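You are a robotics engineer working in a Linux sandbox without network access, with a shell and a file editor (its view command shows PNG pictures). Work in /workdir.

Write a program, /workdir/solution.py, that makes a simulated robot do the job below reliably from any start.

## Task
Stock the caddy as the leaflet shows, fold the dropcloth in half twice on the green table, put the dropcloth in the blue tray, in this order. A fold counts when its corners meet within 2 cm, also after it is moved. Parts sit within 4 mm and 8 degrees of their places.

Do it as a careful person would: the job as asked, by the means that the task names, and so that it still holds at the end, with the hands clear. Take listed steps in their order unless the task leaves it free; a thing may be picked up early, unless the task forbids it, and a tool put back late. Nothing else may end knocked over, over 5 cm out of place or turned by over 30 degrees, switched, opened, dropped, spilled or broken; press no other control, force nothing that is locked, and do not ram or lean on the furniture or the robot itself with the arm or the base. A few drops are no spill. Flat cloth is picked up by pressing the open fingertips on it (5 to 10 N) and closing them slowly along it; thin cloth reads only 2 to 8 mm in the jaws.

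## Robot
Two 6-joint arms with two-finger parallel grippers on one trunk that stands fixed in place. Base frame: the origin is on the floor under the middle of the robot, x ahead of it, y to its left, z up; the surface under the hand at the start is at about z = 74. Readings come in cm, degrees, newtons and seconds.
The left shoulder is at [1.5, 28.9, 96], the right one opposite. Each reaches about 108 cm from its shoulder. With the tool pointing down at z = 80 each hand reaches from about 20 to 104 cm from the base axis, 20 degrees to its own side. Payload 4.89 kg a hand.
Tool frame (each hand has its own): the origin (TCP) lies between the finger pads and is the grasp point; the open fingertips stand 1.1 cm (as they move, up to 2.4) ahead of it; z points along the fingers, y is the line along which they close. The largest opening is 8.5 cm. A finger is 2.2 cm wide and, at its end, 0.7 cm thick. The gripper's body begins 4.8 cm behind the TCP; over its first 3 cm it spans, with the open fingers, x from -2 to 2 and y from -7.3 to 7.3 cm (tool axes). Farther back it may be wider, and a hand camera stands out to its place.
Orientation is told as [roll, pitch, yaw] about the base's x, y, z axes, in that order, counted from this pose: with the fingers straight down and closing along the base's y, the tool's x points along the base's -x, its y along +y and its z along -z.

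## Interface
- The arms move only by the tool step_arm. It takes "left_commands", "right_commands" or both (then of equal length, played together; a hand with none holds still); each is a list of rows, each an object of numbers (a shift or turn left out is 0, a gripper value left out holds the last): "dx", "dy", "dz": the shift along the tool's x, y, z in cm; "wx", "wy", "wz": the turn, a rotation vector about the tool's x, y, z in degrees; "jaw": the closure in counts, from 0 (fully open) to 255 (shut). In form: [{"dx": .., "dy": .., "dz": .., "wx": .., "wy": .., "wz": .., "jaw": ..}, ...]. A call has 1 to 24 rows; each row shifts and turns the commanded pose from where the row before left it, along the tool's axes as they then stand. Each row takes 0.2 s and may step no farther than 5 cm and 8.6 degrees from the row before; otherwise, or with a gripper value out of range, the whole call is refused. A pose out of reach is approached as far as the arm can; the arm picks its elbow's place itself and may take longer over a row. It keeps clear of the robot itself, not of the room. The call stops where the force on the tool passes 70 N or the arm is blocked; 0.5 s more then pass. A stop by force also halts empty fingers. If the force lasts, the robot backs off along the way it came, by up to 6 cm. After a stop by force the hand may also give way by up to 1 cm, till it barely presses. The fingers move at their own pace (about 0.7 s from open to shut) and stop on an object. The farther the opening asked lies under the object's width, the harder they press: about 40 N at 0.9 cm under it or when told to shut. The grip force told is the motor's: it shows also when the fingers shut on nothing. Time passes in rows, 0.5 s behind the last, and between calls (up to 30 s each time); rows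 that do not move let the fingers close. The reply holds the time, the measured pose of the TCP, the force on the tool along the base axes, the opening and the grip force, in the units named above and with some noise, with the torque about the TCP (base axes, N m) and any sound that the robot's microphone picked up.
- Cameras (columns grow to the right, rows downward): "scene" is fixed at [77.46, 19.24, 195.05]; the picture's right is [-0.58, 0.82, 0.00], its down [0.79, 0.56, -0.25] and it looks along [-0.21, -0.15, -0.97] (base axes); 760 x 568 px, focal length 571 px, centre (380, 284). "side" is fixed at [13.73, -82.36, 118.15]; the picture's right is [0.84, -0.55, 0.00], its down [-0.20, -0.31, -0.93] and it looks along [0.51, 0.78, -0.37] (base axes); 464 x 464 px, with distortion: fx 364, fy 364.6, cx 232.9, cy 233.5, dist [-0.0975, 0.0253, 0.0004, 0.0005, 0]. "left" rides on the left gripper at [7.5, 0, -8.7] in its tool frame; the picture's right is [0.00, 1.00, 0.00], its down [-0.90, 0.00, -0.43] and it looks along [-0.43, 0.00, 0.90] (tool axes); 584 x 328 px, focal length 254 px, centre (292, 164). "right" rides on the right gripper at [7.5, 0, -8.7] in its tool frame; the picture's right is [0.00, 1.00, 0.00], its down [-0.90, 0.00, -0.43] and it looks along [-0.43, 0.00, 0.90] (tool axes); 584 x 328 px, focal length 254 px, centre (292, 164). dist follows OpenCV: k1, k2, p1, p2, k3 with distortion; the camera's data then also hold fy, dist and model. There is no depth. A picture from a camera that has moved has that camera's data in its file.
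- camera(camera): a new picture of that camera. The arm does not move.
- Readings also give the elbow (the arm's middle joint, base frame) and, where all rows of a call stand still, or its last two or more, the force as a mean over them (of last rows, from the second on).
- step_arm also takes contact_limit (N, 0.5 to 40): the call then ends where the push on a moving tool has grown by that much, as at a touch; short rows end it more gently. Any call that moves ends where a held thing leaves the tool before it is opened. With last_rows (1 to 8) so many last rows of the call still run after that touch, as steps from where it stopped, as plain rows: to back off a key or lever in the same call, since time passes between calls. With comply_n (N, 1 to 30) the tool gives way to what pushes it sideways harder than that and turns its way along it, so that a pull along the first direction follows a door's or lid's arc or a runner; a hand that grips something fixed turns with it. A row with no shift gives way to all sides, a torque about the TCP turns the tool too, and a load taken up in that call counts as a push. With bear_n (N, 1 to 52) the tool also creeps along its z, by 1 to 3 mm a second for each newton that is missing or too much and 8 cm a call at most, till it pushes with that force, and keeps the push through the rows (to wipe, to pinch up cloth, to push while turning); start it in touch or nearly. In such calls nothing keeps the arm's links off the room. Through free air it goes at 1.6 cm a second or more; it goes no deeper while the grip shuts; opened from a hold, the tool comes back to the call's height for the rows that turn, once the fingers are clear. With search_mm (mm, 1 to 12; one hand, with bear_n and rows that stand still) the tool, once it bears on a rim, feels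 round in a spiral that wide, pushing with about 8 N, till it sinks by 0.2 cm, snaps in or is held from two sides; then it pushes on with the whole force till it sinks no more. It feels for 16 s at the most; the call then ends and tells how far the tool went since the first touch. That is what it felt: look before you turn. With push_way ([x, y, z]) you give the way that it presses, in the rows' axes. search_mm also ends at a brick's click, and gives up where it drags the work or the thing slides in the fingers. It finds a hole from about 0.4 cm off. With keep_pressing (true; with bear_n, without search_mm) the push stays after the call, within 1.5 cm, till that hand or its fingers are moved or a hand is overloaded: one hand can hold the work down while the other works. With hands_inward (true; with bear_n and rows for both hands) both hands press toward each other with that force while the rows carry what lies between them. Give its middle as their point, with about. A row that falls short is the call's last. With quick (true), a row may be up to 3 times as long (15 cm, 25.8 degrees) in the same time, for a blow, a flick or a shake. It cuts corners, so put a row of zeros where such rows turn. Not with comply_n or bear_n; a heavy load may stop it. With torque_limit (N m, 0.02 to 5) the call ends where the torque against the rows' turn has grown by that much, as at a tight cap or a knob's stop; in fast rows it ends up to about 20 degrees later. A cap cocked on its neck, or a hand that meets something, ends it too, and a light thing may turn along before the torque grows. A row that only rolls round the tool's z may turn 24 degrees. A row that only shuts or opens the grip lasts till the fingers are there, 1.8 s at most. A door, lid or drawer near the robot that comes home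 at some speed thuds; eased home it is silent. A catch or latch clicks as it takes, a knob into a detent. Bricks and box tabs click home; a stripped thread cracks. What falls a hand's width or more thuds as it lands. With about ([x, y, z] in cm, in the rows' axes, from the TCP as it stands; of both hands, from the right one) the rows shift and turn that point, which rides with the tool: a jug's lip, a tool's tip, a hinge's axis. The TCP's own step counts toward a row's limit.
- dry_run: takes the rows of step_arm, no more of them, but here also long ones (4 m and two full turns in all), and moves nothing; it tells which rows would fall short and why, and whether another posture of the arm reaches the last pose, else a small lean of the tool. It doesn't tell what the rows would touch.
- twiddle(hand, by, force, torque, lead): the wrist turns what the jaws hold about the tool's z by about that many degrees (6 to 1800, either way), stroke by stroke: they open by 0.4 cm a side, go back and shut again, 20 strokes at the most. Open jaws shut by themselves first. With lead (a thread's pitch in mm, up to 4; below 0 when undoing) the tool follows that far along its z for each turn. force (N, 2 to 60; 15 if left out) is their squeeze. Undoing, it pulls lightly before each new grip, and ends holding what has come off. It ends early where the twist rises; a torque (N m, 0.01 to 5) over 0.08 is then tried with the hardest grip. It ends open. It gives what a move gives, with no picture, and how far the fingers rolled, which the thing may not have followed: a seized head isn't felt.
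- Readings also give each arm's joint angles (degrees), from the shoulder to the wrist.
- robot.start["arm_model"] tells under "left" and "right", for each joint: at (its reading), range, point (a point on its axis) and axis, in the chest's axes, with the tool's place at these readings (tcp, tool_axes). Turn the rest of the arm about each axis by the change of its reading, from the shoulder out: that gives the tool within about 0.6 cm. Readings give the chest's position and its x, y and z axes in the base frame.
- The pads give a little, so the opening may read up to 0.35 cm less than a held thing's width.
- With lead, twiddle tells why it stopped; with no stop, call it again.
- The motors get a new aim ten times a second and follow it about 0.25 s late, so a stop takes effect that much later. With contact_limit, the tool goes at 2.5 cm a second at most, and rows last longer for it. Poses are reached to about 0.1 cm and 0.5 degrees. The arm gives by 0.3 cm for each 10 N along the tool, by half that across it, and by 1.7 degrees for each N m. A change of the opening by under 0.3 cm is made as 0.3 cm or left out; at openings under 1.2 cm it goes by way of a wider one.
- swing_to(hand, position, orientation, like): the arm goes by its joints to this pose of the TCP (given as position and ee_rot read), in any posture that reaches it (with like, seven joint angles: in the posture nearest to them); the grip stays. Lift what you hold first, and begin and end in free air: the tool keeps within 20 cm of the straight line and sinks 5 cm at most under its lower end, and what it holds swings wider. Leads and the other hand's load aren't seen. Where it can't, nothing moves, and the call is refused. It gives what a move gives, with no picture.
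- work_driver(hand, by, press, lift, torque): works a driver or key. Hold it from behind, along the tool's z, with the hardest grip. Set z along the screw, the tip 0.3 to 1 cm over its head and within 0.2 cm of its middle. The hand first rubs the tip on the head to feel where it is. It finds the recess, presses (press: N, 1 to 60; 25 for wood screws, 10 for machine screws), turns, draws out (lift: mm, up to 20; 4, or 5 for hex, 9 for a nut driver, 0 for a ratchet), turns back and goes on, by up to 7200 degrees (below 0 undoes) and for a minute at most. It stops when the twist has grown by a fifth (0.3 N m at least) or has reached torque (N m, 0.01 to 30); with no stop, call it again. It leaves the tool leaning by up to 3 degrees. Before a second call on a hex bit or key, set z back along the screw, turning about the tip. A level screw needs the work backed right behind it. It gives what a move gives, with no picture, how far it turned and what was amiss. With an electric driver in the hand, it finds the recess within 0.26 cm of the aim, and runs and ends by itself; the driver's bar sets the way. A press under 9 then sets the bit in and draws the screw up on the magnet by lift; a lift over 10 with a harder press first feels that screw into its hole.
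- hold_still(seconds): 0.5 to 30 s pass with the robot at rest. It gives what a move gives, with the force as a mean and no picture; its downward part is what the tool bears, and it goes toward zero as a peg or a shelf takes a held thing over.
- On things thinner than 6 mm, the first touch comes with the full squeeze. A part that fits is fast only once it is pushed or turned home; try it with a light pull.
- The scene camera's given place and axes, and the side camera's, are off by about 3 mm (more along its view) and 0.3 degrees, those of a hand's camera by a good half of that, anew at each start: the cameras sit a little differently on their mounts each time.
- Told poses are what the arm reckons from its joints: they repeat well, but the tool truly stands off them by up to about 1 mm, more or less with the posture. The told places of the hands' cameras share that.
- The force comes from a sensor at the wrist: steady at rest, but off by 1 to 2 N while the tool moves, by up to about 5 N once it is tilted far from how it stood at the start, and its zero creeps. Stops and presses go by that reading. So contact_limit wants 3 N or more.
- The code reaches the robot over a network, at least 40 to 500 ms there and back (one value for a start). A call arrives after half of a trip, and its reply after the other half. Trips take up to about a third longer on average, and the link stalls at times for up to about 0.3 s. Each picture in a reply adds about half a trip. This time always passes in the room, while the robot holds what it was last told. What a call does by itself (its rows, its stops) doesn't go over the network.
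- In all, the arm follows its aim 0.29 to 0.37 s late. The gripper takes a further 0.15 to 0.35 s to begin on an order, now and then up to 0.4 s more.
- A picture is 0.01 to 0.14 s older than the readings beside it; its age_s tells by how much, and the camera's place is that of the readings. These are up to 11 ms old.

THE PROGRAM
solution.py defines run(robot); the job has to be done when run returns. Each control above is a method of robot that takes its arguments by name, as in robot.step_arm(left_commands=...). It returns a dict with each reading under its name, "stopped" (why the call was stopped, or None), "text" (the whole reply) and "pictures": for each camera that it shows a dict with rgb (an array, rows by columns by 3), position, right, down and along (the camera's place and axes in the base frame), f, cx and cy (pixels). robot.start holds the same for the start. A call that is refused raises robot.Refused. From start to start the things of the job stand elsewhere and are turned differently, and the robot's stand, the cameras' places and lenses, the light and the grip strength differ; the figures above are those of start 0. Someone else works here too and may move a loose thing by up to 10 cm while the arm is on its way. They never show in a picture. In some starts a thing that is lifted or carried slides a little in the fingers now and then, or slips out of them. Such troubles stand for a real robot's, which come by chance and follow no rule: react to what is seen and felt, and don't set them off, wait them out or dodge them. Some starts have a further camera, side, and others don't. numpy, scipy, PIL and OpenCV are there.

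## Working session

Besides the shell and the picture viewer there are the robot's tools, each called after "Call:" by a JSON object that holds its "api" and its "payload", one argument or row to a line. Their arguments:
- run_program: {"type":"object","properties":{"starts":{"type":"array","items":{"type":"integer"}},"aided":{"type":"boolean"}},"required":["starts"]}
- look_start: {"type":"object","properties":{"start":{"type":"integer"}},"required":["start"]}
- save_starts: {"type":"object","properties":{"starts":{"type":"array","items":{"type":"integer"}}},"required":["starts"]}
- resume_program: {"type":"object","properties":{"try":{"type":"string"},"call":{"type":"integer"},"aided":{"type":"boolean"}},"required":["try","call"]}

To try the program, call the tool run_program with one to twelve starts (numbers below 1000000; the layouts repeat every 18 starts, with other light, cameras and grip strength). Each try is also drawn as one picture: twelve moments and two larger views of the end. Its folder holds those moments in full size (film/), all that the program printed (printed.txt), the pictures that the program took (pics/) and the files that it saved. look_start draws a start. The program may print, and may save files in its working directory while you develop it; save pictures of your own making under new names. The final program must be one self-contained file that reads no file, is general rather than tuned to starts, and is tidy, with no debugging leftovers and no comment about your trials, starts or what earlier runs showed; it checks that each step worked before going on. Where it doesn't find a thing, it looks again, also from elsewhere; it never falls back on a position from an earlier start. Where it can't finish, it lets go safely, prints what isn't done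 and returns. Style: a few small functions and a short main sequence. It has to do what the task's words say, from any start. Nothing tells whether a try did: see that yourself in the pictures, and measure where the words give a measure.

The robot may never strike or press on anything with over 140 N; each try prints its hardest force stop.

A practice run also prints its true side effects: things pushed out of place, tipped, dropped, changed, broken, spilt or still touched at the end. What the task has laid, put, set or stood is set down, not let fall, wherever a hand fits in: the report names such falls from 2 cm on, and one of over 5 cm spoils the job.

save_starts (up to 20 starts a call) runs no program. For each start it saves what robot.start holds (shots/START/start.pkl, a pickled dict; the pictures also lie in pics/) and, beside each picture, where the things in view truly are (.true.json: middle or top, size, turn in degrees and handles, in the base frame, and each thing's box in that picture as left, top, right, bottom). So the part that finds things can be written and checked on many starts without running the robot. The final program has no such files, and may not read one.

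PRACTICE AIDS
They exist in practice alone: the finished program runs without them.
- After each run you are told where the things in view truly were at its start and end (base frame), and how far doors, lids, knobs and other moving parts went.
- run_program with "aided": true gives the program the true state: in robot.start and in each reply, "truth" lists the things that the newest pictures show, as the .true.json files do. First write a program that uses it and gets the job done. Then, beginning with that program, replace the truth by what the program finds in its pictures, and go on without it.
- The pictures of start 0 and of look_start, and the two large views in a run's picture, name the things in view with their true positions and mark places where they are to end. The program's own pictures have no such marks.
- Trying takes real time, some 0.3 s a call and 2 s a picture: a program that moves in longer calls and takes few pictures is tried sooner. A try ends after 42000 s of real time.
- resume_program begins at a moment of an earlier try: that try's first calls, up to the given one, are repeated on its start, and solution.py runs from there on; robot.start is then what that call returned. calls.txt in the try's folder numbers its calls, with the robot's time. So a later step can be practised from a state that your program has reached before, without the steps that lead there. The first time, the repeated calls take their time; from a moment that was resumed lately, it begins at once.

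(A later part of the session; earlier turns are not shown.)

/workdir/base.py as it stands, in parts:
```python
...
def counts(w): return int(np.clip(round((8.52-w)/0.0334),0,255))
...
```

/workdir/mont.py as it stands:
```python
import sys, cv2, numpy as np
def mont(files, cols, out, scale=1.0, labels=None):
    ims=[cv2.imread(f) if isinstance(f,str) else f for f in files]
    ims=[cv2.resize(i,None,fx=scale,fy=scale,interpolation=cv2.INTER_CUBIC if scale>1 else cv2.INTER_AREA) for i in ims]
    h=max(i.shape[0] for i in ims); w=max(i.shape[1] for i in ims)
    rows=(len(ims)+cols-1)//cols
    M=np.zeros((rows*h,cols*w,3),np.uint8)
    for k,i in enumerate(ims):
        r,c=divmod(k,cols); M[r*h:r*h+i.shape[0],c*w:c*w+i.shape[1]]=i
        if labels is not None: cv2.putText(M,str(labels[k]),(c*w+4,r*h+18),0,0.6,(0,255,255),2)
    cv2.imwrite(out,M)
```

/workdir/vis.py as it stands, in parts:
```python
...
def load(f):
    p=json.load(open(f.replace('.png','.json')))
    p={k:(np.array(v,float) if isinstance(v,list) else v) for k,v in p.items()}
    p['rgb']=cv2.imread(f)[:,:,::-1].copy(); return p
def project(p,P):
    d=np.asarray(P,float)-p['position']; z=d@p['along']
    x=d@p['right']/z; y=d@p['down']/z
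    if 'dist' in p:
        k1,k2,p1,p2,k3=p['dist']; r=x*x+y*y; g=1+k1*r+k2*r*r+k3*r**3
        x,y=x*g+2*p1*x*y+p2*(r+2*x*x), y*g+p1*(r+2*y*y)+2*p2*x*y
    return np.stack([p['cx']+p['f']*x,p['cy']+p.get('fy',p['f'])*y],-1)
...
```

View /workdir/v/a.png

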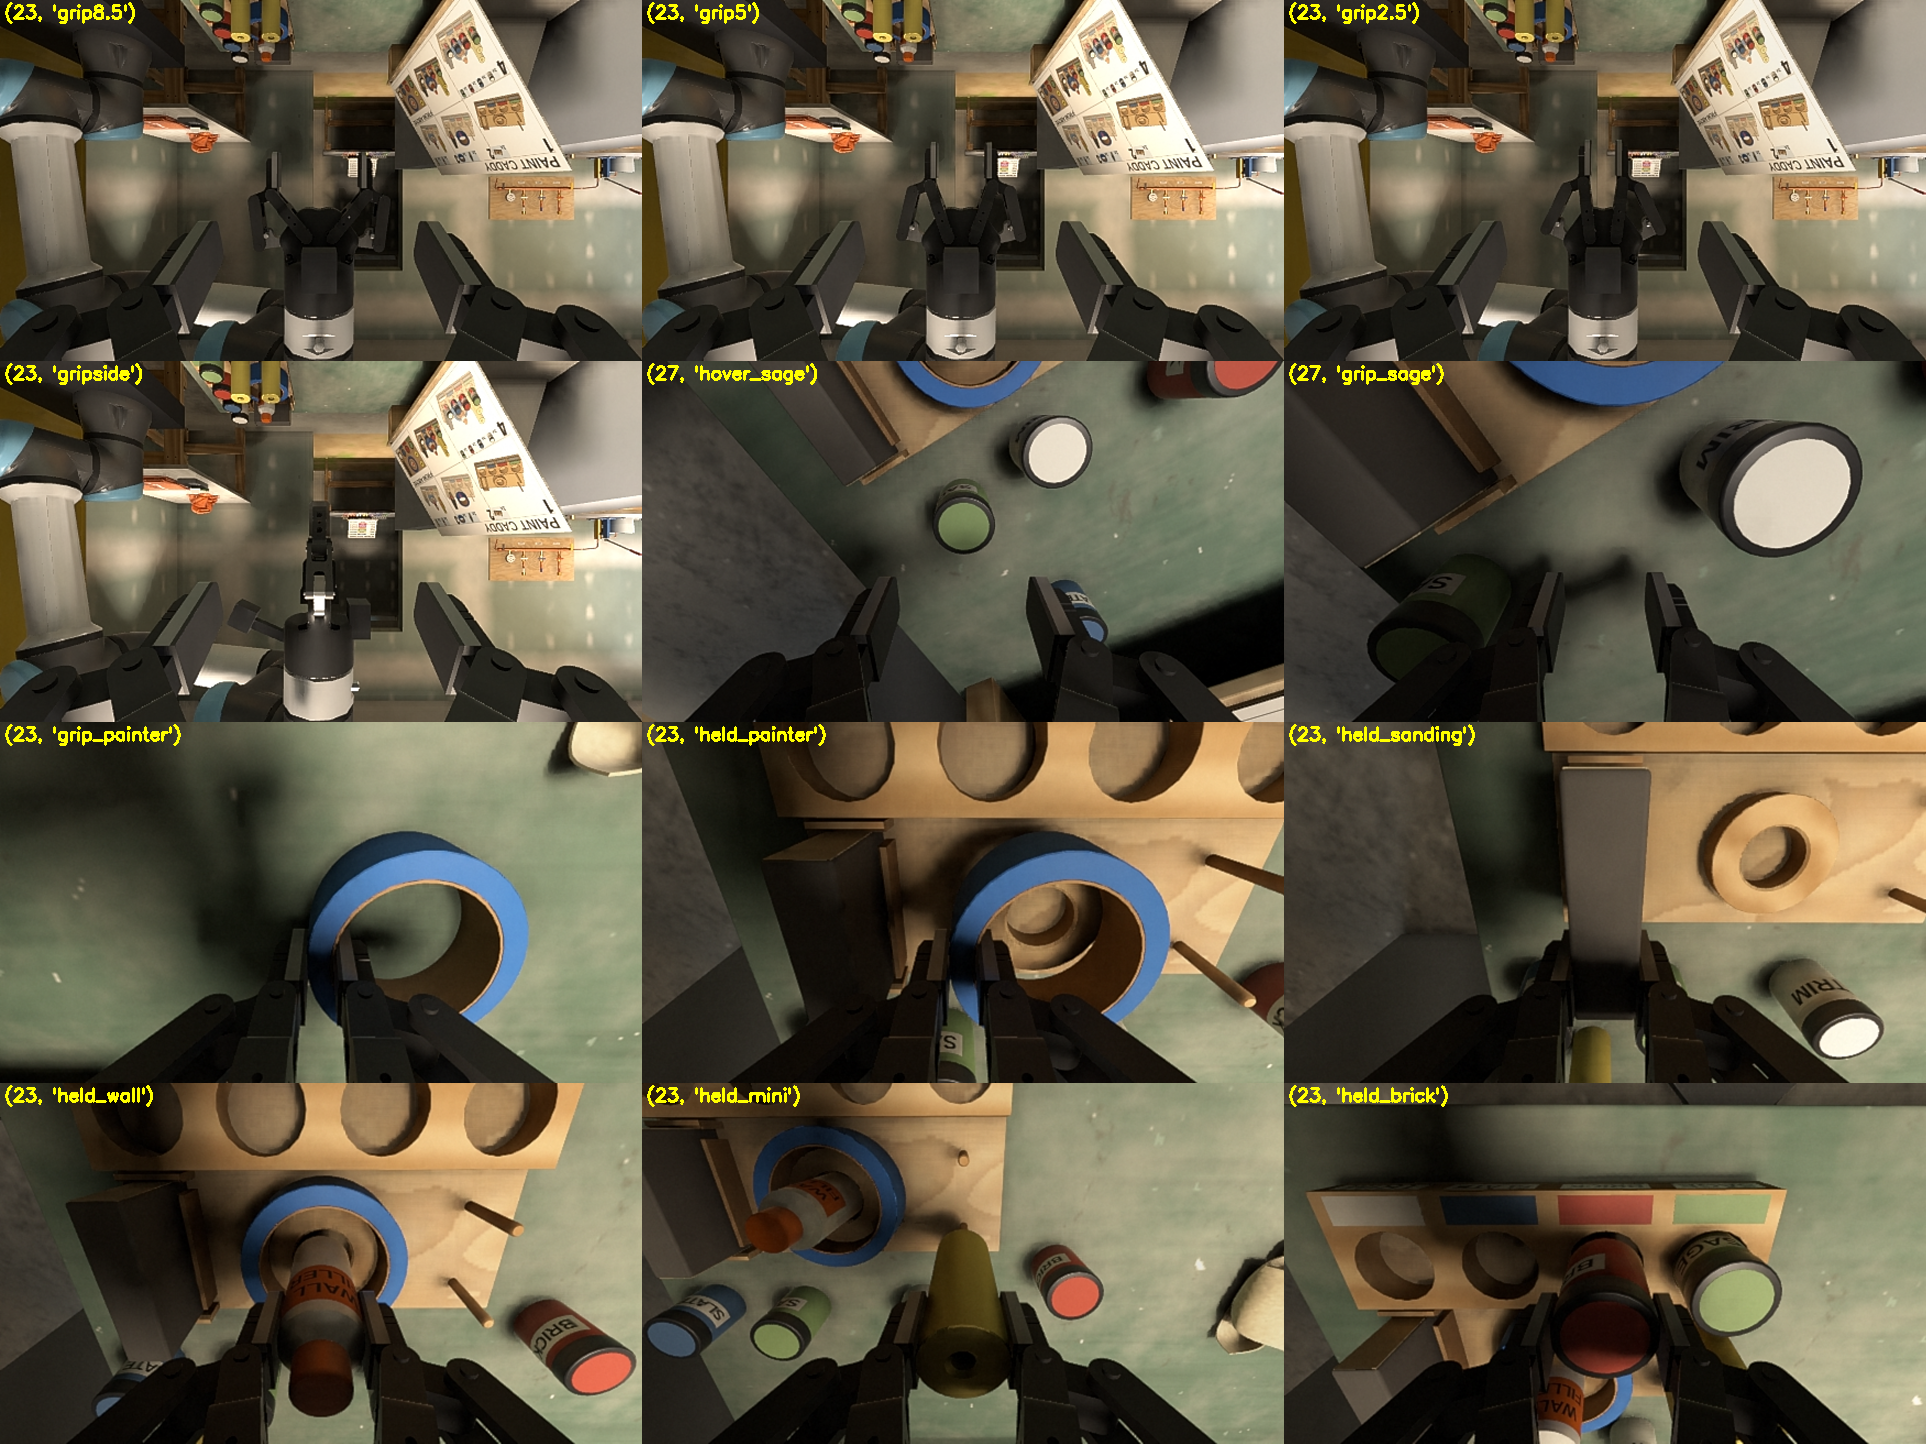

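```bash
cd /workdir
python3 -c "
from mont import *
from vis import *
import pickle,glob
def S(s,t,i=0): return pickle.load(open(sorted(glob.glob(f'runs/007_start{s}/snap*_{t}.pkl'))[i],'rb'))
ims=[]
for t in['grip8.5','grip5','grip0','gripside']:
    s=S(23,t);p=s['pic'];tcp=s['tcp'][0];res=0.05
    Z,X=np.meshgrid(np.arange(16,-4,-res),np.arange(-11,11,res),indexing='ij')
    uv=project(p,np.stack([X+tcp[0],np.full_like(X,tcp[1]),Z+tcp[2]],-1)).astype(np.float32)
    im=cv2.remap(p['rgb'],uv[...,0]-.5,uv[...,1]-.5,cv2.INTER_CUBIC)[:,:,::-1]; im=np.ascontiguousarray((255*np.clip(im/140.,0,1)**0.55).astype(np.uint8))
    for k in range(-10,16,2):
        c=int((k+11)/res); r=int((16-k)/res)
        im[::4,c:c+1]=(255,255,0); im[r:r+1,::4]=(255,255,0); cv2.putText(im,str(k),(c+2,12),0,0.35,(0,0,255),1); cv2.putText(im,str(k),(2,r-2),0,0.35,(0,0,255),1)
    ims.append(im)
mont(ims,4,'v/a.png',1.1)
L=[(22,'first'),(22,'survey',0),(22,'survey',1),(22,'survey',2),(22,'hover_slate'),(22,'cal',2),(20,'survey',1),(25,'survey',1),(28,'survey',1)]
mont([S(*a)['pic']['rgb'][:,:,::-1] for a in L],3,'v/b.png',1.1,L)
"
```

```text
(no output)
```

View /workdir/v/a.png

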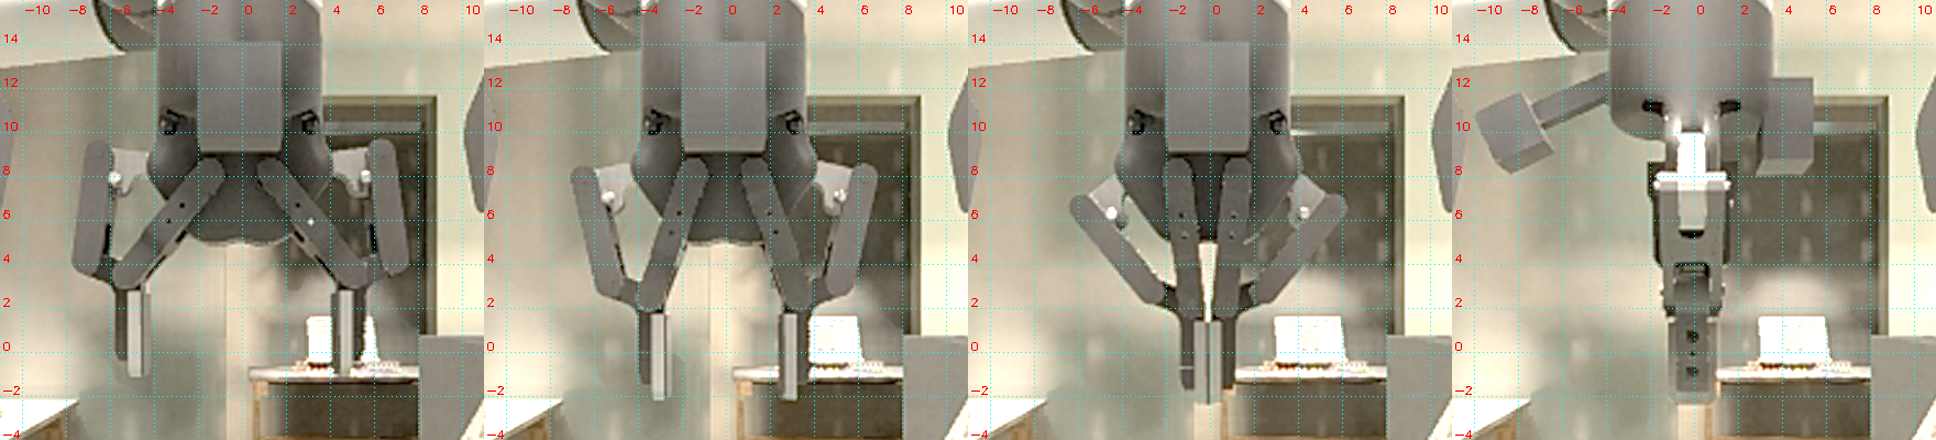

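View /workdir/v/b.png

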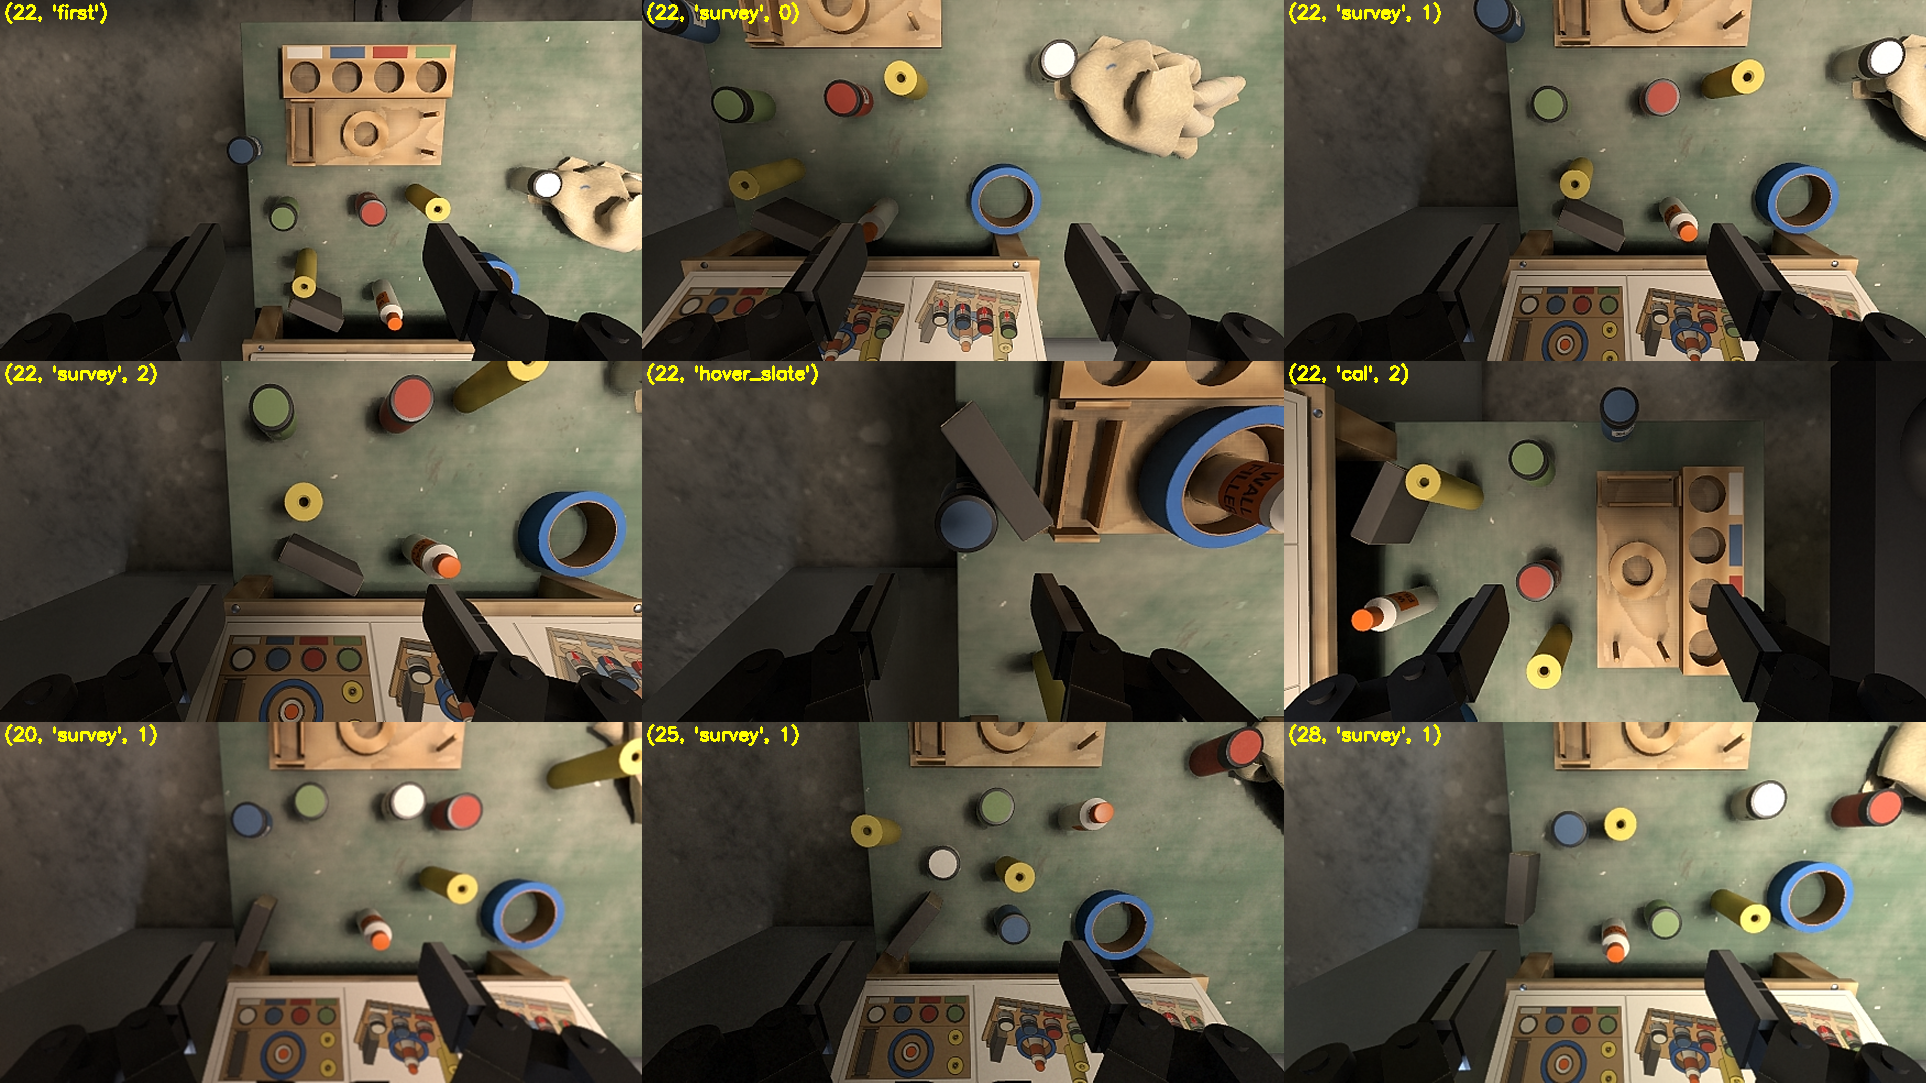

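```bash
cd /workdir && ls -la
```

```text
total 64
drwxr-xr-x  7 agent agent  4096 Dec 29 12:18 .
drwxr-xr-x 22 root  root   4096 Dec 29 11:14 ..
-rw-r--r--  1 agent agent  4152 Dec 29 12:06 base.py
-rw-r--r--  1 agent agent   633 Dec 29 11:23 mont.py
drwxr-xr-x  2 agent agent  4096 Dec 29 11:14 pics
-rw-r--r--  1 agent agent  2430 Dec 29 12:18 plan.py
drwxr-xr-x 21 agent agent  4096 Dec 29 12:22 runs
drwxr-xr-x 20 agent agent  4096 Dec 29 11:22 shots
-rw-r--r--  1 agent agent 10742 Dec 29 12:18 solution.py
drwxr-xr-x  3 agent agent  4096 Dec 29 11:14 start0
drwxr-xr-x  2 agent agent  4096 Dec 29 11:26 v
-rw-r--r--  1 agent agent  1208 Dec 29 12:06 vis.py
```

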